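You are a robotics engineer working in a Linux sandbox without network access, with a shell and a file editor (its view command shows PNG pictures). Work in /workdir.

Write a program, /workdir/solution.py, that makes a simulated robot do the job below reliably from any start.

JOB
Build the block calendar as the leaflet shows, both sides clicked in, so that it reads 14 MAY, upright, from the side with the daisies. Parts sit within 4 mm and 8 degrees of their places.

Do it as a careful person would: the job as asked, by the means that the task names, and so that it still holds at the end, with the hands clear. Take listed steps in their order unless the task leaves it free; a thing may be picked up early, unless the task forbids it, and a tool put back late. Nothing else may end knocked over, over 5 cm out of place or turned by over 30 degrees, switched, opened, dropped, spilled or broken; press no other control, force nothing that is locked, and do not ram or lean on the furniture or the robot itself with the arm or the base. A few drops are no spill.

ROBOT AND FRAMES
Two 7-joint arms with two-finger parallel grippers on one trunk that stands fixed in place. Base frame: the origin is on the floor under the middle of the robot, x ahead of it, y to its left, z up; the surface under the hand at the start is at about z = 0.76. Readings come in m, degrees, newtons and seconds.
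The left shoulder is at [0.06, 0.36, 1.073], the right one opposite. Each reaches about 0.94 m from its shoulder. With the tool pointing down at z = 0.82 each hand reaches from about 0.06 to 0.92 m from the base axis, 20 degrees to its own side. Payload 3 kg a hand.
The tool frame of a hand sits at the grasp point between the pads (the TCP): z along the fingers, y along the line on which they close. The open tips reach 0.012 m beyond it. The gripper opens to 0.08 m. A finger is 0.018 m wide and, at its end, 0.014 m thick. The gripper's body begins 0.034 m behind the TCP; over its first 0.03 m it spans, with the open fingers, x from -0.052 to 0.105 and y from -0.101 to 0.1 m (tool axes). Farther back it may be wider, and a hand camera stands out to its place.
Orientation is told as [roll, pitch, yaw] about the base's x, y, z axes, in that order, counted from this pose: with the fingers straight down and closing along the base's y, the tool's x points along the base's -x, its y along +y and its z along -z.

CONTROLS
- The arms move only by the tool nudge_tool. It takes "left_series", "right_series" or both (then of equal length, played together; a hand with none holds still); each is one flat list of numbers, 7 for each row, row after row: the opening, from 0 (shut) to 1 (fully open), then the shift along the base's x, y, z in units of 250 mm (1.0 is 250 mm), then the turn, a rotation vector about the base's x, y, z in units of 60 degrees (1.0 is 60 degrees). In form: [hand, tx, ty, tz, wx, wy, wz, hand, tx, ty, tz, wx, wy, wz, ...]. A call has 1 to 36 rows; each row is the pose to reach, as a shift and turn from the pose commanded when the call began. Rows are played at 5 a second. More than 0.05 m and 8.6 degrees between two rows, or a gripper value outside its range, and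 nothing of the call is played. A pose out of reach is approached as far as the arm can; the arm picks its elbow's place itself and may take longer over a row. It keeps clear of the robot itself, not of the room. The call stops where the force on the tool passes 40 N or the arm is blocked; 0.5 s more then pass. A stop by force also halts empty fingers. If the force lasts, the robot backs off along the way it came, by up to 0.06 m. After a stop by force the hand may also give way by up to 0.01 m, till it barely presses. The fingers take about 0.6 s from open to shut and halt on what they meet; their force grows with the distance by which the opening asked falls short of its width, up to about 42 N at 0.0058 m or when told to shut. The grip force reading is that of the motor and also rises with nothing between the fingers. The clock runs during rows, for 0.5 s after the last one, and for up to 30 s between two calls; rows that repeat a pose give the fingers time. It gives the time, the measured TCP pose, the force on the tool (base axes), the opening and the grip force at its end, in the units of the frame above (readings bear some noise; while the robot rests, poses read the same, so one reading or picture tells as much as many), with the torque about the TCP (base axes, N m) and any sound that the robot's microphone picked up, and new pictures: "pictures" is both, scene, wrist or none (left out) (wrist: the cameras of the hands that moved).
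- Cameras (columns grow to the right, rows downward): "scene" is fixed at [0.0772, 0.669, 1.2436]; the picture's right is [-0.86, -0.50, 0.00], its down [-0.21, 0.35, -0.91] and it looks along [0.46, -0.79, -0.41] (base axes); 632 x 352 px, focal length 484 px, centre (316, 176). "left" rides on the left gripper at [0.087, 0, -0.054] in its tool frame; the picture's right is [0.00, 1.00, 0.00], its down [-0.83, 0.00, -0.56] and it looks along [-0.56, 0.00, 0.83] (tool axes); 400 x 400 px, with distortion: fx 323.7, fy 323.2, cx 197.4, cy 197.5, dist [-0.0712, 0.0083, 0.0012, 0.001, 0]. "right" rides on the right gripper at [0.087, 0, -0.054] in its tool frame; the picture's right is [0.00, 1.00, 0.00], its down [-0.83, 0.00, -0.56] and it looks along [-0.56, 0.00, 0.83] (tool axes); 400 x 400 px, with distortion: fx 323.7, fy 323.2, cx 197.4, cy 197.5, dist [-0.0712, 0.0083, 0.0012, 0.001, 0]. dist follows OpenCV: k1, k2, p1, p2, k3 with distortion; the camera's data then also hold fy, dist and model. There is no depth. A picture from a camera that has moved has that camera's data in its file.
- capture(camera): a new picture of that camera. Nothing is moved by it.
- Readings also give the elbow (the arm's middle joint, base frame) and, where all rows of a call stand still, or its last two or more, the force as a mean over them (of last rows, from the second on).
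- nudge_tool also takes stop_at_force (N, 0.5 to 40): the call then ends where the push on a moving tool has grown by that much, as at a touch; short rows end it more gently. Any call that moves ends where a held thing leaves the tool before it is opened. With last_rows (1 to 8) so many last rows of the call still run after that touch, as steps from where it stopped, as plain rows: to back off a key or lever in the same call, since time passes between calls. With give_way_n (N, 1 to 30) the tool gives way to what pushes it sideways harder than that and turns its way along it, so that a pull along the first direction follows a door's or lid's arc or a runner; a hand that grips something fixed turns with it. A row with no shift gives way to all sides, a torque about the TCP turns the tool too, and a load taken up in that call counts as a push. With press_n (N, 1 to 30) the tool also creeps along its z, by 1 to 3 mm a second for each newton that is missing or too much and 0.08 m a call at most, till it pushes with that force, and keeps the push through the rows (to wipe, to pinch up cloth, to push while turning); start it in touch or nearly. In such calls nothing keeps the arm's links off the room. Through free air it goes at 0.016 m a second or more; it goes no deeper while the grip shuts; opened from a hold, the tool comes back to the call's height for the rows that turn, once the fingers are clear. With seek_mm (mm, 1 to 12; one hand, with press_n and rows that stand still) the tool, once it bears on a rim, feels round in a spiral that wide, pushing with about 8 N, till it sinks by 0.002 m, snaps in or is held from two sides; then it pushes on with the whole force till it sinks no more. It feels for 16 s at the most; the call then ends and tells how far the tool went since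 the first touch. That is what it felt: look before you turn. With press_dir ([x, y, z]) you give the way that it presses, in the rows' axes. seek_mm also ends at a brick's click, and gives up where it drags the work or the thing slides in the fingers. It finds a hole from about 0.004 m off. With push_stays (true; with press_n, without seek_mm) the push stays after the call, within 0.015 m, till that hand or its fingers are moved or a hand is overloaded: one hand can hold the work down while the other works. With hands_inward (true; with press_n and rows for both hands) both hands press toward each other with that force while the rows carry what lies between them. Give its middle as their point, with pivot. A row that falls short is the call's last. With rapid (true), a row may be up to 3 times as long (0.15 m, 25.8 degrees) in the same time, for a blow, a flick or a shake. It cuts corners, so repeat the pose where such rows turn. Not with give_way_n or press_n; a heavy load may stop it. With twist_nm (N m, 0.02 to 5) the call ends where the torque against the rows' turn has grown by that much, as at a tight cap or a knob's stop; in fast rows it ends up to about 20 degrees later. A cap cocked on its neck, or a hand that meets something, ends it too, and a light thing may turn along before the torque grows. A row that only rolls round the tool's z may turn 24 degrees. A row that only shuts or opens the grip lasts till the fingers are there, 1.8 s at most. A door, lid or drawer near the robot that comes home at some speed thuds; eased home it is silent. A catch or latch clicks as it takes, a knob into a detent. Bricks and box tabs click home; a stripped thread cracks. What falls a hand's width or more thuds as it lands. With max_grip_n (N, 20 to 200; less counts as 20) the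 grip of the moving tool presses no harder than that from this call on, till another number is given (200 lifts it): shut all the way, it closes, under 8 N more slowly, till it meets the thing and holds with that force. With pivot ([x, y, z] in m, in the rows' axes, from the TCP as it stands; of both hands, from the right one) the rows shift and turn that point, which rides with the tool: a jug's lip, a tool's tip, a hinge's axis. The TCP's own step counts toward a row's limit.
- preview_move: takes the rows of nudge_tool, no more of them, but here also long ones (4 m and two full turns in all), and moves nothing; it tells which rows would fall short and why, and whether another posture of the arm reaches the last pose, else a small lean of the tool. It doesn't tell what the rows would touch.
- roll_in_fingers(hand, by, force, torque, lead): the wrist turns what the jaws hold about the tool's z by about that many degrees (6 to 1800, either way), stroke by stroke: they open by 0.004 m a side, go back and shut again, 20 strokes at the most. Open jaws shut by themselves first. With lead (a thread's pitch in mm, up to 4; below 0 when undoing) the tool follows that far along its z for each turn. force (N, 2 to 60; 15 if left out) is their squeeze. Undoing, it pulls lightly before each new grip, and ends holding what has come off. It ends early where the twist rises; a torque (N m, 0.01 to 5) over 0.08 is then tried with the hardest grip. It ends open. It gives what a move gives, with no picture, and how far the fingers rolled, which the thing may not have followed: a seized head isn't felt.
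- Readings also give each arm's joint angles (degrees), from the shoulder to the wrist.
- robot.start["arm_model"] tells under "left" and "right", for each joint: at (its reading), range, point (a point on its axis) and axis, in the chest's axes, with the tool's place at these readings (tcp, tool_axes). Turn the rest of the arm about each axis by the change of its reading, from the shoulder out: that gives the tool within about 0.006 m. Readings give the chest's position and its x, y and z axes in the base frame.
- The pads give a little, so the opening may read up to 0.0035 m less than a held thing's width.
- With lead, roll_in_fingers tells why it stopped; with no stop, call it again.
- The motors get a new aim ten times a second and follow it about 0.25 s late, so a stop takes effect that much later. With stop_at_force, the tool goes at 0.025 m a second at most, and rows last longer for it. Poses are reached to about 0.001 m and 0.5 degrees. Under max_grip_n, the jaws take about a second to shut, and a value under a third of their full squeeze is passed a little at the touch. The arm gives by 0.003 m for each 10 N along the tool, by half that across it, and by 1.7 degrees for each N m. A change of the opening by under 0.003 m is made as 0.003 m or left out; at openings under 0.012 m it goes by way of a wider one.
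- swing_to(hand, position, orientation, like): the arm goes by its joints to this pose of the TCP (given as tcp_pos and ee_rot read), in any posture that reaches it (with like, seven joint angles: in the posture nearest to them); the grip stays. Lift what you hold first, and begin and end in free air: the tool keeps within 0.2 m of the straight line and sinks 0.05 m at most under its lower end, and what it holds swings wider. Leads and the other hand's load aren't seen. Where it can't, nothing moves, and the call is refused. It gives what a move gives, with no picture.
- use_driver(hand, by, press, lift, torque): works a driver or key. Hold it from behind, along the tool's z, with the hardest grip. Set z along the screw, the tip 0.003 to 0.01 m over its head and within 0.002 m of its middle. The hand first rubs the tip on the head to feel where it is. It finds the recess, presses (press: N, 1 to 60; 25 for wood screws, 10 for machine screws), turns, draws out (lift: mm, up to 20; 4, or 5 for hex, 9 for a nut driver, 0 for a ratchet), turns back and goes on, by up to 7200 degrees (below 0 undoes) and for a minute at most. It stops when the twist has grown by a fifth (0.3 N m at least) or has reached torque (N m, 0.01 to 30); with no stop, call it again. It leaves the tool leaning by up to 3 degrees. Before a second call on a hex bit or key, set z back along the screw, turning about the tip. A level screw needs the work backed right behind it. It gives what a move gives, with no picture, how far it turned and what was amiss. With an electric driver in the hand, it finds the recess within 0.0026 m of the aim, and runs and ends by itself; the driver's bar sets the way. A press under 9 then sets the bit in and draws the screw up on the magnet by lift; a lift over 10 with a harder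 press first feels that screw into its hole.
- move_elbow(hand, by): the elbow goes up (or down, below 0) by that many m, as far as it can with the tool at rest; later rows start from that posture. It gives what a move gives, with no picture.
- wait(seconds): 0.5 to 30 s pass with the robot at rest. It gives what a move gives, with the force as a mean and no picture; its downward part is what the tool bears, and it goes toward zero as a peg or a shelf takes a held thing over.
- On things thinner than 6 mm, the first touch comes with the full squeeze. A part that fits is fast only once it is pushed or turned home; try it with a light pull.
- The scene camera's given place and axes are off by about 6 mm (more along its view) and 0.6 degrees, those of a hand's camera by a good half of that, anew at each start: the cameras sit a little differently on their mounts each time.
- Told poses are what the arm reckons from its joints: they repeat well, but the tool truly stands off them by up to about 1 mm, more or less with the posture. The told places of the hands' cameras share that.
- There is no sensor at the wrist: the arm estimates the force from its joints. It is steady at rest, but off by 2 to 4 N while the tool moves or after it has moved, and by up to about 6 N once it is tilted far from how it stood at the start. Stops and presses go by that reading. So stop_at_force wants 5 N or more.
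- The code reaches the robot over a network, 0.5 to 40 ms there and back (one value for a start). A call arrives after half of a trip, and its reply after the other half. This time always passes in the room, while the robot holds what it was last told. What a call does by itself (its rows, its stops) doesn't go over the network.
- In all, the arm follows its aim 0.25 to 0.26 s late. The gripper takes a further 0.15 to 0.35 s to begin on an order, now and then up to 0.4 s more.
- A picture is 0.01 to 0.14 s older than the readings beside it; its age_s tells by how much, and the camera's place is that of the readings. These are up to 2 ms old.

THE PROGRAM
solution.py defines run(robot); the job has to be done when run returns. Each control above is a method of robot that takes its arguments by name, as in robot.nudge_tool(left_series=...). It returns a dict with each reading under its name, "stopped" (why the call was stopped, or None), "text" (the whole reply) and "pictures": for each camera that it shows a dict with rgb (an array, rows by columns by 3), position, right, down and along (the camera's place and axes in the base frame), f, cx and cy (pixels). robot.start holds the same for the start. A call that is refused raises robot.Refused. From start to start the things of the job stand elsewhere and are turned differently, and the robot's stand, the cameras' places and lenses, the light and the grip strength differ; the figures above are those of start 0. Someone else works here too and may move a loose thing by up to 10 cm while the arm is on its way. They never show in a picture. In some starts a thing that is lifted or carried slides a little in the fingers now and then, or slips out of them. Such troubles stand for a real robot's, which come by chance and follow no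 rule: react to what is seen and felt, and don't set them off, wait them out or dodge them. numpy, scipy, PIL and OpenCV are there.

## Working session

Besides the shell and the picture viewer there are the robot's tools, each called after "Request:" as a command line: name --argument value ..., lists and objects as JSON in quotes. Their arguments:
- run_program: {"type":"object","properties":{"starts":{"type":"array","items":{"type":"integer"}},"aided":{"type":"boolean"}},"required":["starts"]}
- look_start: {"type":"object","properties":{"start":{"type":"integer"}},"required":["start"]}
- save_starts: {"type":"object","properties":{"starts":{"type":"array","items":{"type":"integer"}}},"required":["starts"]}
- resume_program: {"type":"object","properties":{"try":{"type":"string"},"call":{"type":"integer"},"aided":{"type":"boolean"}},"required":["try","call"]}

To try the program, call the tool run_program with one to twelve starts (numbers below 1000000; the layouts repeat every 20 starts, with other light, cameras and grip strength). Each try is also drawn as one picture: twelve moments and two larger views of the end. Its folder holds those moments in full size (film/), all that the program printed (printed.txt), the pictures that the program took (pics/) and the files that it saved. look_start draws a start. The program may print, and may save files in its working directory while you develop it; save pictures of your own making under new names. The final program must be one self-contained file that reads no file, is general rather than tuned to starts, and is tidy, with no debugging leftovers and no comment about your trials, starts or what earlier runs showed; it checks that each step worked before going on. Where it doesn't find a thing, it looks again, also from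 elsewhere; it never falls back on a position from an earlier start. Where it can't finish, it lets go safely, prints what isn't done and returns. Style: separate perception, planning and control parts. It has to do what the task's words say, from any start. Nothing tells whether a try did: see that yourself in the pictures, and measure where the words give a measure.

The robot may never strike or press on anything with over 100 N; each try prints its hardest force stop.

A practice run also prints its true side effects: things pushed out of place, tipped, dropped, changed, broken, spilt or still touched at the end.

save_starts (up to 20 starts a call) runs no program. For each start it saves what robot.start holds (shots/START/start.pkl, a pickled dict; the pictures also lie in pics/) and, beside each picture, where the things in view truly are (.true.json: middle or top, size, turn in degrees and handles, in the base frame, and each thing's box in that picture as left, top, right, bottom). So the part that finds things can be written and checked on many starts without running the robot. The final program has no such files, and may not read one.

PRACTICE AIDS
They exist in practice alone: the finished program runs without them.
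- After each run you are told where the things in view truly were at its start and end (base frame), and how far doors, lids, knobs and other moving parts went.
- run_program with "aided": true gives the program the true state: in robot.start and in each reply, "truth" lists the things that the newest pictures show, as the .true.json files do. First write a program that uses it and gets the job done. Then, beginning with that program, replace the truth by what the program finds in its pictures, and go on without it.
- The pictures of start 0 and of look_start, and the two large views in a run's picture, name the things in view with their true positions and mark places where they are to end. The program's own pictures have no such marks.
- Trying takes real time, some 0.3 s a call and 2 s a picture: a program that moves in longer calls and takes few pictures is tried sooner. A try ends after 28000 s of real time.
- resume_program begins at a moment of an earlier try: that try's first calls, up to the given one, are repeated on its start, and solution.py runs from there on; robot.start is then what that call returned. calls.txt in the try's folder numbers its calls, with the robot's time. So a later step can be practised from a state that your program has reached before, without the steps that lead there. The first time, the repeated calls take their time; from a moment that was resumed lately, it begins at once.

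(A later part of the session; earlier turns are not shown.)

View /workdir/dev/m.png

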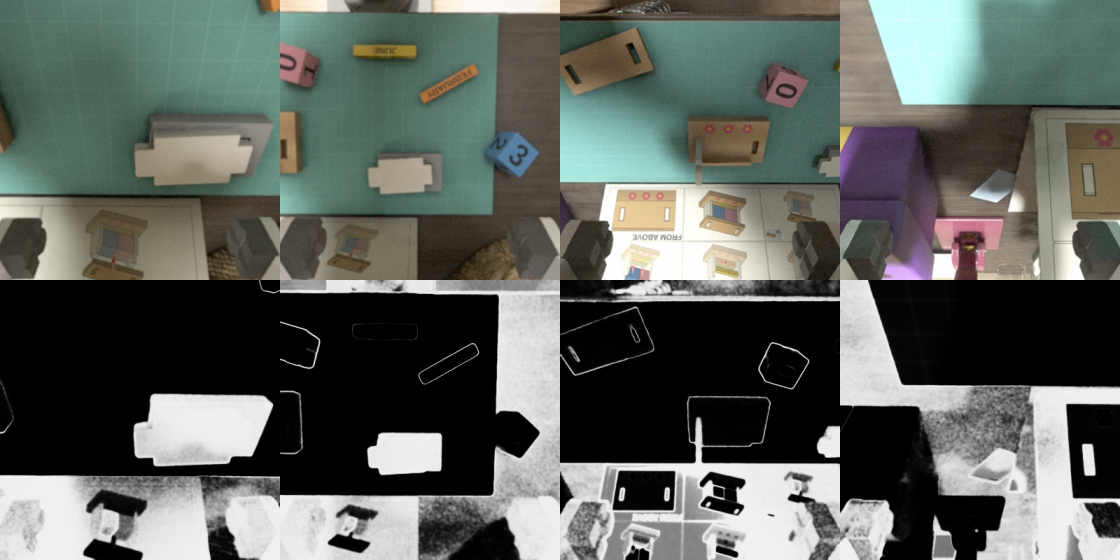

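```bash
cd /workdir; cat dev/v_search.py; cp -r src /tmp/src_before_search
```

```text
import sys; sys.path.insert(0,'/workdir/dev')
import lib; from lib import *
tot=collections.Counter(); t0=time.time()
for run in COLLECT:
    H,pics,sc,truth=load_collect('/workdir/'+run); out=[]
    ov=[p for tag,h,p in pics if p.is_overview][:6]
    for part in [PLINTH]+STEPS[2:]:
        if part not in sc.poses: continue
        T=sc.poses[part]
        for p in ov:
            if not p.shows(apply(T,part.shape.corners*.9),view_blockers(sc,[part])).mean()>.8: continue
            s2=copy.copy(sc); s2.poses={k:v for k,v in sc.poses.items() if k.shape is SIDE or (k is PLINTH and part is not PLINTH)}
            s=search(part,[p],s2); d=np.linalg.norm(s.pose[:2,3]-T[:2,3]); a=min(distance_and_angle(s.pose,T@q)[1] for q in part.shape.symmetries)
            ok=s.merit>.5 and d<.02 and a<6; k='ok' if ok else 'flip' if d<.02 and a>170 else 'wrong' if s.merit>.5 else 'miss'
            tot[part.name,k]+=1
print(sorted(tot.items()),'%.0fs'%(time.time()-t0))
```

```bash
cd /workdir; wc -l src/*.py; cat src/00_head.py src/10_geom.py src/15_parts.py
```

```text
    22 src/00_head.py
   232 src/10_geom.py
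   225 src/15_parts.py
   316 src/20_percept.py
    50 src/22_mount.py
    72 src/23_marks.py
   130 src/24_find.py
   119 src/30_plan_arm.py
    67 src/32_plan_route.py
   333 src/34_plan_grasp.py
   140 src/40_control.py
   244 src/50_cell.py
   310 src/60_job.py
  2260 total
"""Builds the block calendar so that it reads 14 MAY from the side with the daisies.

Geometry    poses, the parts' shapes and their places in the calendar
Perception  finds the parts by colour and fits their edges in the hand cameras' pictures
Planning    chooses hands, grasps, viewpoints and paths that are in reach and clear
Control     moves the arms, grips and presses
Job         the leaflet's steps in order, each one checked before the next

Lengths are in metres and angles in degrees. A pose is a 4 x 4 matrix in the base frame.
"""
import collections
import copy
import functools
import itertools

import cv2
import numpy as np
from scipy.spatial import KDTree
from scipy.spatial.transform import Rotation

MM = 0.001
EX, EY, EZ = np.eye(3)


# ======================================================================================
# Geometry
# ======================================================================================

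def pose(position=(0, 0, 0), rotation=None):
    result = np.eye(4)
    result[:3, 3] = position
    if rotation is not None:
        result[:3, :3] = rotation
    return result


def turn(axis, degrees):
    """The rotation matrix for an angle about a unit axis."""
    return cv2.Rodrigues(np.asarray(axis, float) * np.radians(degrees))[0]


def inverse(frame):
    back = frame[:3, :3].T
    return pose(-back @ frame[:3, 3], back)


def apply(frame, points):
    return np.asarray(points) @ frame[:3, :3].T + frame[:3, 3]


def shifted(frame, shift):
    return pose(frame[:3, 3] + shift, frame[:3, :3])


def about_face(frame):
    """The frame, given half a turn about the vertical."""
    return pose(frame[:3, 3], turn(EZ, 180) @ frame[:3, :3])


def twisted(frame, twist):
    """The frame shifted by twist[:3] and turned about its origin by twist[3:] (radians)."""
    return pose(frame[:3, 3] + twist[:3], cv2.Rodrigues(np.array(twist[3:]))[0] @ frame[:3, :3])


def twist_between(start, end):
    spin = Rotation.from_matrix(end[:3, :3] @ start[:3, :3].T).as_rotvec()
    return np.concatenate([end[:3, 3] - start[:3, 3], spin])


def distance_and_angle(start, end):
    twist = twist_between(start, end)
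    return np.linalg.norm(twist[:3]), np.degrees(np.linalg.norm(twist[3:]))


def least_turned(options, frame):
    return min(options, key=lambda option: distance_and_angle(option, frame)[1])


def heading(vector):
    return np.degrees(np.arctan2(vector[1], vector[0]))


def levelled(rotation):
    """The rotation, tilted by the least that sets one of its axes upright."""
    axis = np.argmax(np.abs(rotation[2]))
    up = rotation[:, axis] * np.sign(rotation[2, axis])
    return Rotation.align_vectors([EZ], [up])[0].as_matrix() @ rotation


def tilt(frame):
    """By how many degrees none of the frame's axes is upright."""
    return np.degrees(np.arccos(min(np.abs(frame[2, :3]).max(), 1.0)))


def unit(vector):
    return vector / np.linalg.norm(vector)


def prism_edges(outline, axis, low, high):
    """The edges of an outline that is drawn out from low to high along an axis."""
    ends = [np.insert(np.array(outline, float), axis, level, axis=1) for level in (low, high)]
    rims = [(end[i - 1], end[i]) for end in ends for i in range(len(outline))]
    return rims + list(zip(*ends))


def block_edges(block):
    x0, x1, y0, y1, z0, z1 = block
    return prism_edges([(x0, y0), (x1, y0), (x1, y1), (x0, y1)], 2, z0, z1)


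def right_angle_turns():
    """The 24 rotations that bring a cube onto itself."""
    return np.round(Rotation.create_group("O").as_matrix())


class Boxes:
    """A set of oriented boxes."""

    FAR = 0.03

    def __init__(self, centres, axes, halves):
        self.centres, self.axes, self.halves = centres, axes, halves

    @classmethod
    def between(cls, spans):
        """Boxes along the axes from their spans (x0, x1, y0, y1, z0, z1) in millimetres."""
        spans = np.array(spans, float).reshape(-1, 3, 2) * MM
        axes = np.tile(np.eye(3), (len(spans), 1, 1))
        return cls(spans.mean(2), axes, np.abs(spans[..., 1] - spans[..., 0]) / 2)

    @classmethod
    def union(cls, sets):
        sets = [cls.between([])] + list(sets)
        return cls(*(np.concatenate([getattr(boxes, field) for boxes in sets])
                     for field in ("centres", "axes", "halves")))

    def moved(self, frame):
        return Boxes(apply(frame, self.centres), frame[:3, :3] @ self.axes, self.halves)

    def grown(self, margin):
        return Boxes(self.centres, self.axes, self.halves + margin)

    def _local(self, points):
        """Each point in the axes of each box."""
        along = (points @ self.axes.transpose(1, 0, 2).reshape(3, -1)).reshape(len(points), -1, 3)
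        return along - np.einsum("ki,kij->kj", self.centres, self.axes)

    def distances(self, points):
        """The distance of each point from each box."""
        return np.linalg.norm(np.maximum(np.abs(self._local(points)) - self.halves, 0), axis=2)

    def hide(self, points, eye):
        """Tells for each point whether a box lies between it and the eye."""
        if not len(points) or not len(self.centres):
            return np.zeros(len(points), bool)
        start = self._local(points)
        way = self._local(eye[None]) - start
        way[np.abs(way) < 1e-9] = 1e-9
        halves = self.halves - 0.05 * MM
        first, second = (-halves - start) / way, (halves - start) / way
        enter, leave = np.minimum(first, second).max(2), np.maximum(first, second).min(2)
        return ((enter < leave) & (leave > 0) & (enter < 1)).any(1)

    def clearance(self, frames, others):
        """The gap to the other boxes (FAR at most, below 0 in overlap) at each of the frames."""
        frames = np.asarray(frames).reshape(-1, 4, 4)
        gaps = np.full(len(frames), self.FAR)
        if not len(frames) or not len(self.centres) or not len(others.centres):
            return gaps
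        centres = self.centres @ frames[:, :3, :3].transpose(0, 2, 1) + frames[:, None, :3, 3]
        apart = others.distances(centres.reshape(-1, 3)).reshape(*centres.shape[:2], -1)
        radii = np.linalg.norm(self.halves, axis=1)[:, None]
        at, own, other = np.nonzero(apart - radii < self.FAR / 2)
        back = (frames[at, :3, :3] @ self.axes[own]).transpose(0, 2, 1)
        relative = back @ others.axes[other]
        offset = back @ (others.centres[other] - centres[at, own])[..., None]
        theirs = relative.transpose(0, 2, 1)
        crossed = np.cross(np.eye(3)[None, :, None], theirs[:, None]).reshape(-1, 9, 3)
        lines = np.concatenate([np.broadcast_to(np.eye(3), theirs.shape), theirs, crossed], 1)
        lengths = np.linalg.norm(lines, axis=2)
        split = (np.abs(lines @ offset) - np.abs(lines) @ self.halves[own][..., None]
                 - np.abs(lines @ relative) @ others.halves[other][..., None])[..., 0]
        split = np.where(lengths > 0.02, split / np.maximum(lengths, 0.02), -1.0)
        np.minimum.at(gaps, at, split.max(1))
        return gaps


class Shape:
    """A rigid shape, given in millimetres.

    blocks: boxes that make up its outside; the first one is where it is gripped
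    edges: what a camera can see of it (the blocks' edges if left out)
    solids: boxes that make it up with its slots left open
    rounding: the radius of a plain block's edges
    """

    def __init__(self, blocks, edges=None, solids=None, rounding=0.0):
        if edges is None:
            edges = [edge for block in blocks for edge in block_edges(block)]
        self.blocks = Boxes.between(blocks)
        self.solids = Boxes.between(solids or blocks)
        self.edges, self.rounding = np.array(edges, float) * MM, rounding * MM
        self.half = self.blocks.halves[0]
        self.corners = self._lattice((-1, 1), self.blocks.halves)
        self.skin = self._lattice((-1, -0.5, 0, 0.5, 1), np.minimum(self.blocks.halves - 2 * MM,
                                                                    0.89 * self.blocks.halves))
        self.radius = np.linalg.norm(self.corners, axis=1).max()
        self.symmetries = [pose(rotation=rotation) for rotation in right_angle_turns()
                           if self._maps_onto_itself(rotation)]

    def _lattice(self, steps, halves):
        signs = np.array([sign for sign in itertools.product(steps, repeat=3)
                          if np.abs(sign).max() == 1])
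        return (self.blocks.centres[:, None] + signs * halves[:, None]).reshape(-1, 3)

    def _maps_onto_itself(self, rotation):
        gaps = np.linalg.norm((self.corners @ rotation.T)[:, None] - self.corners, axis=2)
        return gaps.min(1).max() < 0.1 * MM

    def edge_insets(self, eye):
        """For each edge, from where it would be if it were sharp to where the eye sees it."""
        middles, ways = self.edges.mean(1), self.edges[:, 1] - self.edges[:, 0]
        outward = np.sign(middles) * (ways == 0)
        rim = np.cross(ways, eye - middles)
        rim *= (np.sign((rim * outward).sum(1)) / np.linalg.norm(rim, axis=1))[:, None]
        outline = (rim * outward >= 0).all(1)[:, None]
        return self.rounding * (np.where(outline, rim, outward / np.sqrt(2)) - outward)

    def halo(self, eye):
        """Points all round the shape, just outside its outline as the eye sees it."""
        angles = np.linspace(0, 2 * np.pi, 37)
        ways = np.column_stack([np.cos(angles), np.sin(angles)]) @ np.linalg.svd([eye])[2][1:]
        ring = self.corners[np.argmax(ways @ self.corners.T, axis=1)] + 4 * MM * ways
        along = np.append(0, np.linalg.norm(np.diff(ring, axis=0), axis=1).cumsum())
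        return np.column_stack([np.interp(np.linspace(0, along[-1], 40), along, column)
                                for column in ring.T])

    def depth(self, rotation):
        """How far the shape reaches below its origin when it is turned so."""
        return -(self.corners @ rotation[2]).min()

    @property
    def stance(self):
        """A rotation in which the shape lies flat."""
        return turn(EY, 90) if self.half[0] < self.half[2] else np.eye(3)

    @property
    def period(self):
        """After how many degrees about the vertical the lying shape looks the same."""
        ups = [self.stance @ same[:3, :3] @ self.stance[2] for same in self.symmetries]
        return 360 // sum(up[2] > 0.5 for up in ups)

    def resting(self, rotation, x, y, floor):
        return pose((x, y, floor + self.depth(rotation)), rotation)


def slotted_shape(blocks, slots, edges):
    """A shape whose first block has two slots, given as spans, side by side along x."""
    x0, x1, y0, y1, z0, z1 = blocks[0]
    left, right = slots
    solids = [(x0, x1, y0, left[2], z0, z1), (x0, x1, left[3], y1, z0, z1),
              (x0, left[0], y0, y1, z0, z1), (left[1], right[0], y0, y1, z0, z1),
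              (right[1], x1, y0, y1, z0, z1)] + blocks[1:]
    return Shape(blocks, edges, solids)


def roof_shape():
    slab = (-58, 58, -25, 25, -5, 5)
    slots = [(x - 4.6, x + 4.6, -12.6, 12.6, -5, 5) for x in (-SIDE_X, SIDE_X)]
    edges = [edge for block in [slab] + slots for edge in block_edges(block)]
    return slotted_shape([slab], slots, edges)


def plinth_shape():
    """The plinth with the rail at its back. Its lowest edges lie in shade."""
    rail = (-37.5, 37.5, 27.5, 33.8, 0, 12)
    slots = [(x - 4.4, x + 4.4, -4.35, 20.35, -10.5, 0) for x in (-SIDE_X, SIDE_X)]
    edges = block_edges((-58, 58, -38, 38, -15, 0)) + block_edges(rail)[4:]
    edges += [edge for slot in slots for edge in block_edges(slot)[4:8]]
    return slotted_shape([(-58, 58, -38, 38, -16, 0), rail], slots, edges)


def side_shape():
    """A side with its short tab below and its long, bevelled tab above."""
    half = [(12, -37.5), (12, -27.5), (21, -27.5), (21, 27.5), (12, 27.5), (12, 39.3), (10.8, 40.5)]
    outline = half + [(-y, z) for y, z in reversed(half)]
    return Shape([(-4.1, 4.1, -21, 21, -27.5, 27.5), (-4.1, 4.1, -12, 12, -37.5, 40.5)],
                 prism_edges(outline, 0, -4.1, 4.1))


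class Part:
    """A thing with a shape and a colour.

    place: where it belongs, in millimetres from the middle of the plinth's top
    marks: what is printed on its faces as (glyph, outward normal, the glyph's up)
    Seen from the daisies, a part in its place has x to the right, y to the back and z up.
    """

    def __init__(self, name, shape, colour, place=(0, 0, 0), marks=()):
        self.name, self.shape, self.colour, self.marks = name, shape, colour, marks
        self.place = pose(np.array(place) * MM)

    def variants(self, frame):
        """All poses that serve as well as this one."""
        return [frame] if self.marks else [frame @ same for same in self.shape.symmetries]

    def nearest_variant(self, frame, other):
        return least_turned(self.variants(frame), other)


def cube_marks(front, right, back, left, top):
    return [(front, -EY, EZ), (right, EX, EZ), (back, EY, EZ), (left, -EX, EZ), (top, EZ, EY)]


SIDE_X = 42.9
SIDE, SLAB, BASE = side_shape(), roof_shape(), plinth_shape()
BAR = Shape([(-38, 38, -6.25, 6.25, -6.25, 6.25)], rounding=0.4)
CUBE = Shape([(-19, 19, -19, 19, -19, 19)], rounding=0.9)

PLINTH = Part("plinth", BASE, "wood")
LEFT_SIDE = Part("left side", SIDE, "cream", (-SIDE_X, 8, 27.5))
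RIGHT_SIDE = Part("right side", SIDE, "cream", (SIDE_X, 8, 27.5))
GREEN_BAR = Part("green bar", BAR, "green", (0, 20.9, 6.25))
ORANGE_BAR = Part("orange bar", BAR, "orange", (0, 8.3, 6.25))
YELLOW_BAR = Part("yellow bar", BAR, "yellow", (0, -4.3, 6.25),
                  [("MAY", -EY, EZ), ("JUNE", EZ, EY), ("JULY", EY, EZ)])
PINK_CUBE = Part("pink cube", CUBE, "pink", (-19.4, 8, 31.5), cube_marks(*"16720"))
BLUE_CUBE = Part("blue cube", CUBE, "blue", (19.4, 8, 31.5), cube_marks(*"40123"))
ROOF = Part("roof", SLAB, "wood", (0, 8, 60))
# A bar fits between the sides with under a millimetre to spare. So it is laid askew, with one
# end just behind their front edges and up against one side; a push swings the other end in.
ENTRANCE, HALF_WAY_ACROSS = -13 * MM, 38.8 * MM
BAR_DOORSTEPS = [pose(np.array([0, -24, 6.25]) * MM, turn(EZ, angle)) for angle in (-15, 15)]
PUSH_LANE = Boxes.between([(-18, 18, -110, -38, -2, 60)])
LEVELS = np.array([0, 12.5, 55]) * MM
STEPS = [RIGHT_SIDE, LEFT_SIDE, GREEN_BAR, ORANGE_BAR, YELLOW_BAR, PINK_CUBE, BLUE_CUBE, ROOF]

# The work board has its origin in the middle of its top, x to the right and y to the back.
# The rack that holds the sides is a part of it, and the leaflet leans behind its back edge.
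TABLE_HEIGHT = 0.76
BOARD_SIZE = np.array([620, 260, 6]) * MM
BOARD = Shape([(-310, 310, -130, 130, -6, 0)])
RACK = Shape([(-38, 38, -25, 25, -14, 0)])
RACK_ON_BOARD = pose(np.array([-200, 70, 14]) * MM)
RACK_SEATS = [pose(np.array([x, 0, 27.5]) * MM) for x in (23, -23)]
LEAFLET = Boxes.between([(-211, 211, 0, 60, 0, 298)]).moved(
    pose(np.array([0, 134, -6]) * MM, turn(EX, -26.8)))
GIFT_BOX = Part("gift box", Shape([(-65.5, 65.5, -65.5, 65.5, -97, -26),
                                   (-69.5, 69.5, -69.5, 69.5, -26, 0)]), "purple")
BOW = Boxes.between([(-50, 50, -50, 50, 0, 28)])

# The hand in the tool's frame: palm, the block opposite the camera, camera, strut and wrist.
TOOL_DOWN = np.diag([-1.0, 1.0, -1.0])
FINGER_REACH = 12 * MM
FINGER_THICKNESS = 14 * MM
WIDEST_GAP = 80 * MM
HAND_BODY = Boxes.between([
    (-20, 20, -101, 101, -44, -34), (-22.5, 22.5, -102, 102, -55, -44),
    (-24.5, 24.5, -103, 103, -65, -55), (-27, 27, -103, 103, -76, -65),
    (-32, 32, -104, 104, -110, -76), (-52, -29, -16, 16, -80, -44.5),
    (78, 106, -15, 15, -64, -46), (76, 113, -15, 15, -85, -57), (30, 78, -6, 6, -102, -74),
    (-48, 48, -88, 88, -140, -106), (-55, 55, -55, 55, -290, -140)])


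def finger_boxes(gap):
    """Both fingers at an opening; the tips' corners are rounded."""
    inner = gap / 2 / MM
    finger = [(6, 0, 14, 8, 12), (9, 0, 14, -7, 10), (10.5, 4, 20, -18, -7),
              (11, 10, 26, -34, -18)]
    return Boxes.between([(-half, half, side * (inner + y0), side * (inner + y1), z0, z1)
                          for side in (-1, 1) for half, y0, y1, z0, z1 in finger])


def hand_boxes(gap):
    return Boxes.union([HAND_BODY, finger_boxes(gap)])


class Scene:
    """What is known about the things on the table."""

    def __init__(self, board):
        self.board = board
        self.gift_box = None
        self.poses = {}
        self.built = []
        self.read = set()
        self.refuted = collections.defaultdict(list)

    @property
    def floor(self):
        return self.board[2, 3]

    @property
    def rack(self):
        return self.board @ RACK_ON_BOARD

    def on_board(self, points):
        return (np.abs(apply(inverse(self.board), points)[..., :2]) < BOARD_SIZE[:2] / 2).all(-1)

    def within_reach(self, points, size):
        """Tells whether a thing of that size can lie there: on the board or the table by it."""
        x, y = apply(inverse(self.board), points)[..., :2].T
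        return (np.abs(x) < 0.36 + size) & (y > -0.135) & (y < 0.135 + min(size, 0.05))

    def settled(self, part, frame):
        """The nearest pose in which the part rests level on what may be under it."""
        rotation = levelled(frame[:3, :3])
        heights = [self.floor - BOARD_SIZE[2] * (not self.on_board(frame[:3, 3]))]
        if PLINTH in self.poses and part is not PLINTH and self.over_plinth(frame[:3, 3]):
            heights = list(self.poses[PLINTH][2, 3] + LEVELS)
        centres = [height + part.shape.depth(rotation) for height in heights]
        if part.shape is SIDE and abs(rotation[2, 2]) > 0.5:
            centres = [(self.rack @ RACK_SEATS[0])[2, 3], self.place(part)[2, 3]]
            centres = [centres[bool(self.over_plinth(frame[:3, 3]))]]
        return pose((*frame[:2, 3], min(centres, key=lambda z: abs(z - frame[2, 3]))), rotation)

    def between_sides(self, part, frame):
        """The pose, moved across by the little that keeps the part out of the two sides."""
        if part.shape in (BAR, CUBE) and LEFT_SIDE in self.built:
            x, y, z = apply(inverse(self.poses[PLINTH]) @ frame, part.shape.corners).T
            excess = max(x.max() - HALF_WAY_ACROSS, 0) + min(x.min() + HALF_WAY_ACROSS, 0)
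            if abs(excess) < 4 * MM and ENTRANCE < y.mean() < 30 * MM and z.max() < LEVELS[2]:
                return shifted(frame, -excess * self.poses[PLINTH][:3, 0])
        return frame

    def over_plinth(self, points):
        return (np.abs(apply(inverse(self.poses[PLINTH]), points)[..., :2]) < BASE.half[:2]).all(-1)

    def misplacement(self, part):
        """How far the part is off its place: a twist in the calendar's axes."""
        local = inverse(self.poses[PLINTH]) @ self.poses[part]
        return twist_between(part.nearest_variant(part.place, local), local)

    def place(self, part):
        return self.poses[PLINTH] @ part.place

    def set_downs(self, part):
        """The poses in which the part may be let go; a bar is pushed in from there."""
        return [variant for spot in (BAR_DOORSTEPS if part.shape is BAR else [part.place])
                for variant in part.variants(self.poses[PLINTH] @ spot)]

    def forget(self, part):
        self.poses.pop(part, None)
        self.read.discard(part)

    def move_board(self, frame):
        """Notes the board's pose; the sides in its rack go along."""
        for part in (LEFT_SIDE, RIGHT_SIDE):
            self.poses[part] = frame @ inverse(self.board) @ self.poses[part]
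        self.board = frame

    def move_plinth(self, frame):
        """Notes the plinth's pose; what is built on it goes along."""
        for part in self.built:
            self.poses[part] = frame @ inverse(self.poses[PLINTH]) @ self.poses[part]
        self.poses[PLINTH] = frame

    def things(self, without=(), field="blocks"):
        """The rack and the loose things."""
        return Boxes.union([RACK.blocks.moved(self.rack)]
                           + [getattr(part.shape, field).moved(frame)
                              for part, frame in self.poses.items() if part not in without])

    def surroundings(self):
        """The table, the board, the leaflet and room for whatever stands behind the board."""
        zones = [(-900, 900, -145, 900, -60, -6), (-900, -211, 160, 900, -6, 130),
                 (211, 900, 155 if self.gift_box is None else 280, 900, -6, 130)]
        fixed = Boxes.union([BOARD.blocks, LEAFLET, Boxes.between(zones)]).moved(self.board)
        if self.gift_box is None:
            return fixed
        return Boxes.union([fixed, Boxes.union([GIFT_BOX.shape.blocks, BOW]).moved(self.gift_box)])

    def obstacles(self, without=()):
        return Boxes.union([self.surroundings(), self.things(without)])

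    def calendar_before(self, part):
        """The room that the calendar will take up when the part's turn comes."""
        return Boxes.union(other.shape.blocks.moved(self.place(other))
                           for other in STEPS[:STEPS.index(part)])
```

```bash
cd /workdir; cat src/20_percept.py
```

```text
# ======================================================================================
# Perception
# ======================================================================================

# Colours as (log red/green, log blue/green), with their spread along and across the hue.
COLOURS = {
    "teal": (-0.42, -0.10, 0.11, 0.08), "cream": (0.05, -0.12, 0.10, 0.07),
    "wood": (0.24, -0.39, 0.11, 0.06), "green": (-0.39, -0.62, 0.18, 0.10),
    "orange": (0.46, -0.76, 0.15, 0.08), "yellow": (0.15, -1.05, 0.28, 0.09),
    "pink": (0.47, 0.04, 0.14, 0.08), "blue": (-0.46, 0.30, 0.14, 0.08),
    "purple": (0.42, 0.68, 0.22, 0.10),
}
# What a colour may pass for from afar, where it is thin or in glare, and how much that counts.
LOOKALIKES = [("orange", "wood", 0.5), ("pink", "cream", 0.3), ("wood", "cream", 0.3),
              ("yellow", "cream", 0.25)]


def camera_pose(shot):
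    """The place that a picture's camera is told to have: x right, y down, z along its view."""
    axes = np.column_stack([shot["right"], shot["down"], shot["along"]])
    return pose(shot["position"], Rotation.from_matrix(axes).as_matrix())


class Picture:
    """A picture of a hand's camera, freed of distortion."""

    def __init__(self, shot, mount, tool, gap):
        lens = np.array([[shot["f"], 0, shot["cx"]], [0, shot.get("fy", shot["f"]), shot["cy"]],
                         [0, 0, 1.0]])
        height, width = shot["rgb"].shape[:2]
        maps = cv2.initUndistortRectifyMap(lens, np.array(shot.get("dist", np.zeros(5))), None,
                                           lens, (width, height), cv2.CV_32FC1)
        self.rgb = cv2.remap(shot["rgb"].astype(np.float32), *maps, cv2.INTER_CUBIC,
                             borderMode=cv2.BORDER_REPLICATE).clip(0, 255)
        self.told = camera_pose(shot)
        self.lens, self.size, self.tool, self.mount = lens, np.array([width, height]), tool, mount
        self.fingers = finger_boxes(gap).moved(tool)
        self.is_overview = (TABLE_HEIGHT - self.told[2, 3]) / self.told[2, 2] > 0.27
        self._likeness = None

    @property
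    def camera(self):
        return self.told @ self.mount.correction

    def homogeneous(self, points):
        camera = self.camera
        return (np.asarray(points) - camera[:3, 3]) @ camera[:3, :3] @ self.lens.T

    def project(self, points):
        scaled = self.homogeneous(points)
        return scaled[..., :2] / np.maximum(scaled[..., 2:], 1e-3)

    def on_plane(self, pixels, height):
        """Where the pixels' rays meet the level plane at that height."""
        camera = self.camera
        rays = np.insert(pixels, 2, 1.0, axis=1) @ np.linalg.inv(self.lens).T @ camera[:3, :3].T
        return camera[:3, 3] + rays * ((height - camera[2, 3]) / np.minimum(rays[:, 2:], -1e-3))

    def shows(self, points, blockers=None, border=3):
        """Tells for each point whether it is in the picture and not hidden."""
        pixels = self.project(points)
        seen = ((pixels > border) & (pixels < self.size - 1 - border)).all(1)
        hiders = [self.fingers.grown(self.mount.slack)] + ([blockers] if blockers else [])
        seen[seen] = ~Boxes.union(hiders).hide(points[seen], self.camera[:3, 3])
        return seen

    def likeness(self, colour):
        """For each pixel, how probable it is that it has that colour."""
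        if self._likeness is None:
            self._likeness = classify_colours(self.rgb, LOOKALIKES if self.is_overview else [])
        return self._likeness[colour]


def sample(image, pixels, interpolation=cv2.INTER_LINEAR):
    """The image's values at an array of pixels that has at least two leading axes."""
    grid = pixels.reshape(len(pixels), -1, 2).astype(np.float32)
    values = cv2.remap(image, grid, None, interpolation, borderMode=cv2.BORDER_REPLICATE)
    return values.reshape(pixels.shape[:-1] + image.shape[2:])


def classify_colours(rgb, lookalikes):
    """The colours' probabilities in a picture, whose cast is judged by the board's teal."""
    smooth = np.sqrt(cv2.GaussianBlur(rgb * rgb, (0, 0), 1.2))
    logs = np.log(smooth + 4)
    chroma = np.dstack([logs[..., 0] - logs[..., 1], logs[..., 2] - logs[..., 1]])
    cast = chroma - np.float32(COLOURS["teal"][:2])
    board = (np.abs(cast) < 0.2).all(2) & (smooth[..., 1] > 25) & (smooth[..., 1] < 245)
    if board.sum() > 3000:
        chroma -= 0.7 * np.median(cast[board], axis=0)
    noise = (2.5 / (smooth[..., 1] + 4)) ** 2
    glare = 0.1 * np.clip((smooth.max(2) - 235) / 20, 0, 1)
    scores = {}
    for name, (red, blue, along, across) in COLOURS.items():
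        hue = unit(np.float32([red, blue]))
        offset = chroma - np.float32([red, blue])
        radial, lateral = offset @ hue, offset @ np.float32([-hue[1], hue[0]])
        misfit = (radial ** 2 / (along ** 2 + noise + glare * (radial < 0) * (red ** 2 + blue ** 2))
                  + lateral ** 2 / (across ** 2 + noise + 0.1 * glare))
        scores[name] = (1 + misfit / 8) ** -5
    total = sum(scores.values()) + 0.002
    likeness = {name: (score / total).astype(np.float32) for name, score in scores.items()}
    for name, other, share in lookalikes:
        likeness[name] = likeness[name] + np.float32(share * scores[other] / total)
    return likeness


def spread(shift, spin, axes=np.eye(3)):
    """The uncertainty of a pose: millimetres along and degrees about the given axes."""
    scales = np.concatenate([np.broadcast_to(shift, 3) * MM, np.radians(np.broadcast_to(spin, 3))])
    return np.kron(np.eye(2), axes) * scales


class Traces:
    """The contrast across short pieces of a shape's edges, as the pictures show it.

    grain: by how many pixels a piece may be off; more than one where it is close to the lens
    """

    STEP = 0.5
    PIECE = 14
    SAMPLES = np.linspace(-0.9, 0.9, 9)

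    def __init__(self, shape, frame, pictures, blockers, reach):
        self.offsets = np.arange(-reach, reach + self.STEP / 2, self.STEP)
        blockers = Boxes.union([shape.solids.moved(frame), blockers])
        found = [self._trace(shape, frame, picture, blockers) for picture in pictures]
        self.slopes, self.contrast, self.weights = (np.concatenate(field) for field in zip(*found))
        self.grain = np.maximum(0.33 * MM * np.linalg.norm(self.slopes[:, :3], axis=1), 1.0)

    def _trace(self, shape, frame, picture, blockers):
        ends = apply(frame, shape.edges)
        lengths = np.linalg.norm(np.diff(picture.project(ends), axis=1)[:, 0], axis=1)
        lengths[(picture.homogeneous(ends)[..., 2] < 0.01).any(1)] = 0
        counts = np.where(lengths < 7, 0, np.clip(np.round(lengths / self.PIECE), 1, 30))
        edge = np.repeat(np.arange(len(ends)), counts.astype(int))
        rank = np.arange(len(edge)) - np.searchsorted(edge, edge)
        share = (1 - 4 / lengths[edge]) / counts[edge]
        along = (2 / lengths[edge])[:, None] + share[:, None] * (
            rank[:, None] + 0.5 + self.SAMPLES / 2)
        points = ends[edge, :1] + along[..., None] * np.diff(ends, axis=1)[edge]
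        seen = picture.shows(points[:, ::4].reshape(-1, 3), blockers).reshape(-1, 3).all(1)
        insets = shape.edge_insets(apply(inverse(frame), picture.camera[:3, 3]))
        points = (points + (insets @ frame[:3, :3].T)[edge, None])[seen]
        if not len(points):
            return np.zeros((0, 6)), np.zeros((0, len(self.offsets))), np.zeros(0)

        pixels = picture.project(points)
        way = pixels[:, -1] - pixels[:, 0]
        length = np.linalg.norm(way, axis=1)
        normal = way[:, ::-1] * (-1, 1) / length[:, None]
        steps = np.arange(-2, len(self.offsets) + 2) * self.STEP + self.offsets[0]
        grid = pixels[:, :, None] + normal[:, None, None] * steps[:, None]
        profile = sample(picture.rgb, grid).mean(1)
        change = np.linalg.norm(profile[:, 4:] - profile[:, :-4], axis=2)
        contrast = change / (3.0 + 0.02 * profile[:, 2:-2].mean(2))

        middle = points[:, len(self.SAMPLES) // 2]
        nudged = picture.project(middle[:, None] + np.eye(3) * 1e-5)
        slope = ((nudged - picture.project(middle)[:, None]) @ normal[..., None])[..., 0] / 1e-5
        slopes = np.hstack([slope, np.cross(middle - frame[:3, 3], slope)])
        return slopes, contrast, np.minimum(length / self.PIECE, 1.2)

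    def best_twist(self, uncertainty):
        """Tries a grid of poses for the one that lays the most edge on contrast."""
        effect = self.slopes @ uncertainty
        directions = np.linalg.svd(effect * self.weights[:, None], full_matrices=False)[2][:3]
        grids = []
        for direction in directions:
            pixels = max(np.percentile(np.abs(effect @ direction), 85), 1e-3)
            count = int(min(2.5 * pixels, self.offsets[-1]) / 1.2)
            grids.append(np.arange(-count, count + 1) * 1.2 / pixels)
        trials = np.stack(np.meshgrid(*grids), -1).reshape(-1, 3) @ directions
        merit = np.pad(self.contrast / (self.contrast + 4), ((0, 0), (1, 1)), constant_values=0.2)
        index = (trials @ effect.T - self.offsets[0]) / self.STEP + 1.5
        index = np.clip(index, 0, merit.shape[1] - 1).astype(int)
        score = merit[np.arange(len(merit)), index] @ self.weights / self.weights.sum()
        return uncertainty @ trials[np.argmax(score - 0.004 * (trials ** 2).sum(1))]

    def matches(self, twist, tolerance):
        """For each piece the place and the strength of the peak that fits this twist best."""
        before, peak, after = self.contrast[:, :-2], self.contrast[:, 1:-1], self.contrast[:, 2:]
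        places = self.offsets[1:-1] + self.STEP / 2 * (before - after) / np.minimum(
            before - 2 * peak + after, -1e-6)
        strength = np.where((peak > before) & (peak >= after), np.clip((peak - 1) / 2, 0, 1), 0)
        misfit = (places - (self.slopes @ twist)[:, None]) / self.grain[:, None]
        nearness = np.exp(-0.5 * (misfit / tolerance) ** 2)
        best = np.arange(len(peak)), np.argmax(strength * np.sqrt(peak) * nearness, axis=1)
        return places[best], strength[best]


class Sighting:
    """A fitted pose.

    support: the share of the visible edges that the pictures bear out
    length: how many pieces of edge are visible
    colour: the share of the visible faces that has the part's colour
    """

    def __init__(self, frame, support=0.0, length=0.0, information=np.zeros((6, 6))):
        self.pose, self.support, self.length, self.information = frame, support, length, information
        self.colour = self.in_view = 0.0

    @property
    def merit(self):
        return self.support * min(self.colour / 0.7, 1.0) * min(self.in_view / 0.5, 1.0)


def fit_edges(shape, guess, pictures, uncertainty, blockers, reach=14):
    """The pose near the guess at which the shape's edges lie on those in the pictures."""
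    traces = Traces(shape, guess, pictures, blockers, reach)
    if len(traces.weights) < 6:
        return Sighting(guess)
    frame = twisted(guess, traces.best_twist(uncertainty))
    prior = np.linalg.inv(uncertainty @ uncertainty.T)
    for tolerance in (2.5, 1.5, 1.0):
        traces = Traces(shape, frame, pictures, blockers, 5)
        if len(traces.weights) < 6:
            return Sighting(guess)
        twist, drift = np.zeros(6), twist_between(guess, frame)
        for _ in range(4):
            places, strength = traces.matches(twist, tolerance)
            misfit = (places - traces.slopes @ twist) / traces.grain
            weights = (traces.weights * strength / (1 + (2 * misfit / tolerance) ** 2) ** 1.5
                       / (0.6 * traces.grain) ** 2)
            information = traces.slopes.T @ (traces.slopes * weights[:, None])
            twist = np.linalg.solve(information + prior,
                                    traces.slopes.T @ (weights * places) - prior @ drift)
        frame = twisted(frame, twist)
    borne_out = np.minimum(2 * strength, 1) * (np.abs(misfit) < 1.0)
    length = traces.weights.sum()
    return Sighting(frame, borne_out @ traces.weights / length, length, information)


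def colour_share(part, frame, pictures, blockers):
    """How much of what should be the part has its colour, and how much of it is in view.

    Glare may hide any colour.
    """
    points = apply(frame, part.shape.skin)
    values, in_view = [], 0.0
    for picture in pictures:
        seen = picture.shows(points, blockers)
        if seen.any():
            pixels = picture.project(points[seen])[None]
            values.append(np.maximum(sample(picture.likeness(part.colour), pixels),
                                     0.55 * (sample(picture.rgb, pixels).max(2) > 245)))
            in_view = max(in_view, seen.mean())
    return (float(np.hstack(values).mean()) if values else 0.0), in_view


def colour_candidates(part, floor, picture, allowed, cover=None):
    """Poses of the part, lying at that height, in which its colour fills it and ends round it.

    cover: boxes in the part's frame that hide some of it
    """
    shape, likeness = part.shape, picture.likeness(part.colour)
    rotation, period = shape.stance, min(shape.period, 180)
    pixels = np.argwhere(likeness[::2, ::2] > 0.3)[:, ::-1] * 2.0
    middle = rotation @ shape.blocks.centres[0]
    centres = picture.on_plane(pixels, floor + shape.depth(rotation) + middle[2])
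    pitch = max(2.5 * MM, np.sort(shape.half)[1] / 6)
    cells = np.unique(np.round(centres[allowed(centres), :2] / pitch), axis=0)
    if not len(cells):
        return []
    centres = np.insert(cells * pitch, 2, centres[0, 2], axis=1)
    headings = np.arange(0, period, 6.0)
    base = picture.homogeneous(centres).astype(np.float32)

    def share(offsets):
        scaled = base[:, None] + (offsets @ picture.camera[:3, :3] @ picture.lens.T).astype("f4")
        pixels = scaled[..., :2] / scaled[..., 2:]
        inside = ((pixels > 0) & (pixels < picture.size - 1)).all(2)
        return np.where(inside, sample(likeness, pixels), 0.25).mean(1)

    scores = np.zeros((len(centres), len(headings)))
    for column, angle in enumerate(headings):
        turned, skin = turn(EZ, angle) @ rotation, shape.skin
        eye = (picture.camera[:3, 3] - centres.mean(0)) @ turned
        if cover is not None:
            skin = skin[~cover.hide(skin, eye)]
        covered = share((skin - shape.blocks.centres[0]) @ turned.T)
        spilt = share((shape.halo(eye) - shape.blocks.centres[0]) @ turned.T)
        scores[:, column] = np.where(covered > 0.4, 1 + covered - 0.7 * spilt, 0)
    found = []
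    while len(found) < (6 if part is PLINTH else 4) and scores.max() > 0:
        row, column = np.unravel_index(scores.argmax(), scores.shape)
        turned = turn(EZ, headings[column]) @ rotation
        found.append(pose(centres[row] - turned @ shape.blocks.centres[0], turned))
        near = np.linalg.norm(centres - centres[row], axis=1) < shape.radius / 4
        alike = np.abs((headings - headings[column] + period / 2) % period - period / 2) < 15
        scores[np.ix_(near, alike)] = 0
    return found + [about_face(frame) for frame in found if shape.period > period]


def find_board(pictures):
    """The board's pose from the teal in the pictures, or None if its outline isn't whole."""
    pitch, height = 3 * MM, TABLE_HEIGHT + BOARD_SIZE[2]
    x, y = np.meshgrid(np.arange(0.1, 1.2, pitch), np.arange(-0.8, 0.8, pitch), indexing="ij")
    points = np.stack([x, y, np.full_like(x, height)], -1)
    teal = np.zeros(x.shape, np.float32)
    for picture in pictures:
        seen = picture.shows(points.reshape(-1, 3)).reshape(x.shape)
        teal = np.maximum(teal, seen * sample(picture.likeness("teal"), picture.project(points)))
    mask = cv2.morphologyEx(np.uint8(teal > 0.5), cv2.MORPH_OPEN, np.ones((5, 5), np.uint8))
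    count, labels, stats, _ = cv2.connectedComponentsWithStats(mask)
    if count < 2:
        return None
    patch = points[labels == 1 + stats[1:, cv2.CC_STAT_AREA].argmax()][:, :2]
    corners = cv2.boxPoints(cv2.minAreaRect(np.float32(patch / MM))) * MM
    short, long = sorted(np.diff(corners[:3], axis=0), key=np.linalg.norm)
    if np.abs(np.linalg.norm([long, short], axis=1) - BOARD_SIZE[:2]).max() > 0.025:
        return None
    right = unit(long) * -np.sign(long[1])
    return pose((*corners.mean(0), height), turn(EZ, heading(right)))
```

```bash
cd /workdir; cat src/24_find.py
```

```text
SEEN = 0.5
READ = {BAR: 0.2, CUBE: 0.35}


def view_blockers(scene, without):
    return Boxes.union([scene.things(without, "solids"), LEAFLET.moved(scene.board)])


def refine(part, guess, pictures, scene, uncertainty, reach=14):
    """The part as the pictures show it near the guess."""
    blockers = view_blockers(scene, [part])
    sighting = fit_edges(part.shape, guess, pictures, uncertainty, blockers, reach)
    sighting.colour, sighting.in_view = colour_share(part, sighting.pose, pictures, blockers)
    return sighting


def track(part, guess, pictures, scene):
    """The part near the guess: at rest and level where that fits, else however it stands."""
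    level = refine(part, scene.settled(part, guess), pictures, scene,
                   spread((3, 3, 0.4), (0.3, 0.3, 4)))
    level.pose = scene.between_sides(part, level.pose)
    if level.support > (0.68 if tilt(guess) < 2 else 0.85):
        return level
    free = refine(part, guess, pictures, scene, spread(3, 6))
    distance, angle = distance_and_angle(level.pose, free.pose)
    doubt = 0.25 if distance < 3.5 * MM and angle < 5 else 0.12
    return level if level.merit > free.merit - doubt else free


def facing_right(plinth, pictures, scene):
    """The plinth's pose or the opposite one, whichever has the rail where the pictures show it."""
    return max((plinth, about_face(plinth)), key=lambda guess: sum(
        refine(PLINTH, guess, [picture], scene, spread(5, (1, 1, 2)), 24).support
        for picture in pictures))


def built_up(scene):
    """What is built on the plinth, as boxes in its frame."""
    return Boxes.union(part.shape.solids.moved(part.place) for part in scene.built)


def track_calendar(guess, pictures, scene, doubt=(3, 2)):
    """The plinth near the guess, fitted together with the sides that are clicked in."""
    sides = [part for part in scene.built if part.shape is SIDE]
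    whole = copy.copy(BASE)
    whole.edges = np.concatenate([apply(part.place, part.shape.edges) for part in [PLINTH] + sides])
    whole.solids = Boxes.union([BASE.solids, built_up(scene)])
    blockers, (shift, spin) = view_blockers(scene, [PLINTH] + scene.built), doubt
    sighting = fit_edges(whole, scene.settled(PLINTH, guess), pictures,
                         spread((shift, shift, 0.5), (0.2, 0.2, spin)), blockers, 6 * shift)
    blockers = Boxes.union([blockers, built_up(scene).moved(sighting.pose)])
    sighting.colour = colour_share(PLINTH, sighting.pose, pictures, blockers)[0]
    sighting.in_view = sighting.length / 60
    return sighting


def search_calendar(picture, scene):
    """The best sighting of the calendar, wherever it stands in the picture."""
    guesses = colour_candidates(PLINTH, scene.floor, picture, scene.on_board, built_up(scene))
    return max((track_calendar(guess, [picture], scene, (5, 4))
                for guess in guesses + [scene.poses[PLINTH]]),
               key=lambda sighting: sighting.merit)


def search_gift_box(pictures, scene):
    """The best sighting of the gift box on the table behind the board."""
    guesses = colour_candidates(GIFT_BOX, scene.floor - BOARD_SIZE[2], pictures[0],
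                                lambda points: ~scene.on_board(points))
    sightings = [refine(GIFT_BOX, guess, pictures, scene, spread((8, 8, 1), (0.2, 0.2, 4)), 24)
                 for guess in guesses]
    return max(sightings, key=lambda sighting: sighting.merit, default=Sighting(None))


def track_load(part, guess, picture, scene):
    """The held part. Between the pads it is apt to slide down or to turn, and hardly else.

    One picture leaves open how far off it is, so it's taken to have slid no more than it must.
    """
    across = picture.tool[:3, 1]
    lever = guess[:3, 3] - apply(picture.tool, 5 * MM * EZ)
    sink, swing = np.append(-EZ * MM, (0, 0, 0)), np.radians([*np.cross(across, lever), *across])
    lopsided = min(0.1 + abs(np.cross(lever, EZ) @ across) / (20 * MM), 1.0)
    play = spread((0.6 if part.shape is BAR else 0.15, 0.5, 0.15), (0.4, 0.1, 0.4),
                  picture.tool[:3, :3])
    near = refine(part, guess, [picture], scene,
                  np.column_stack([play, sink, lopsided * swing]), 18)
    if near.support > 0.85:
        return near
    loose = np.column_stack([2 * play, 3 * sink, 5 * lopsided * swing])
    tries = [refine(part, twisted(guess, depth * sink + angle * swing), [picture], scene, loose, 28)
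             for angle in (0, 12, -12) for depth in (0, 5, 10)]

    def credit(sighting):
        turned = distance_and_angle(guess, sighting.pose)[1] > 4 * lopsided + 1
        return sighting.support + 0.08 * (sighting is near) - 0.08 * turned

    return max(tries + [near], key=credit)


def search(part, pictures, scene, around=None):
    """The best sighting of the part lying on the board, on the plinth or close by.

    around: where it was last seen, if it can only have been moved from there by someone's hand
    """
    shape, others = part.shape, scene.things([part])
    slack = max(picture.mount.slack for picture in pictures) / MM
    blockers = view_blockers(scene, [part])
    floors = [(scene.floor, scene.on_board if part is PLINTH else
               lambda points: scene.within_reach(points, shape.radius))]
    if part is not PLINTH and PLINTH in scene.poses and around is None:
        floors += [(scene.poses[PLINTH][2, 3] + level, scene.over_plinth) for level in LEVELS[:2]]
    sightings = []
    for picture, (floor, region) in itertools.product(pictures, floors):
        def allowed(points):
            inside = region(points)
            if around is not None:
                inside &= np.linalg.norm(points - around[:3, 3], axis=1) < 0.13
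            for spot in scene.refuted[part]:
                inside &= np.linalg.norm(points - spot, axis=1) > 0.02
            inside[inside] = ~blockers.hide(points[inside], picture.camera[:3, 3])
            return inside

        for guess in colour_candidates(part, floor, picture, allowed):
            guess = scene.settled(part, guess)
            if shape.blocks.clearance(guess, others)[0] > -(3 + slack) * MM:
                sightings.append(refine(part, guess, pictures, scene,
                                        spread((2 + slack, 2 + slack, slack), (2, 2, 6))))
    return max(sightings, key=lambda sighting: sighting.merit, default=Sighting(np.eye(4)))
```

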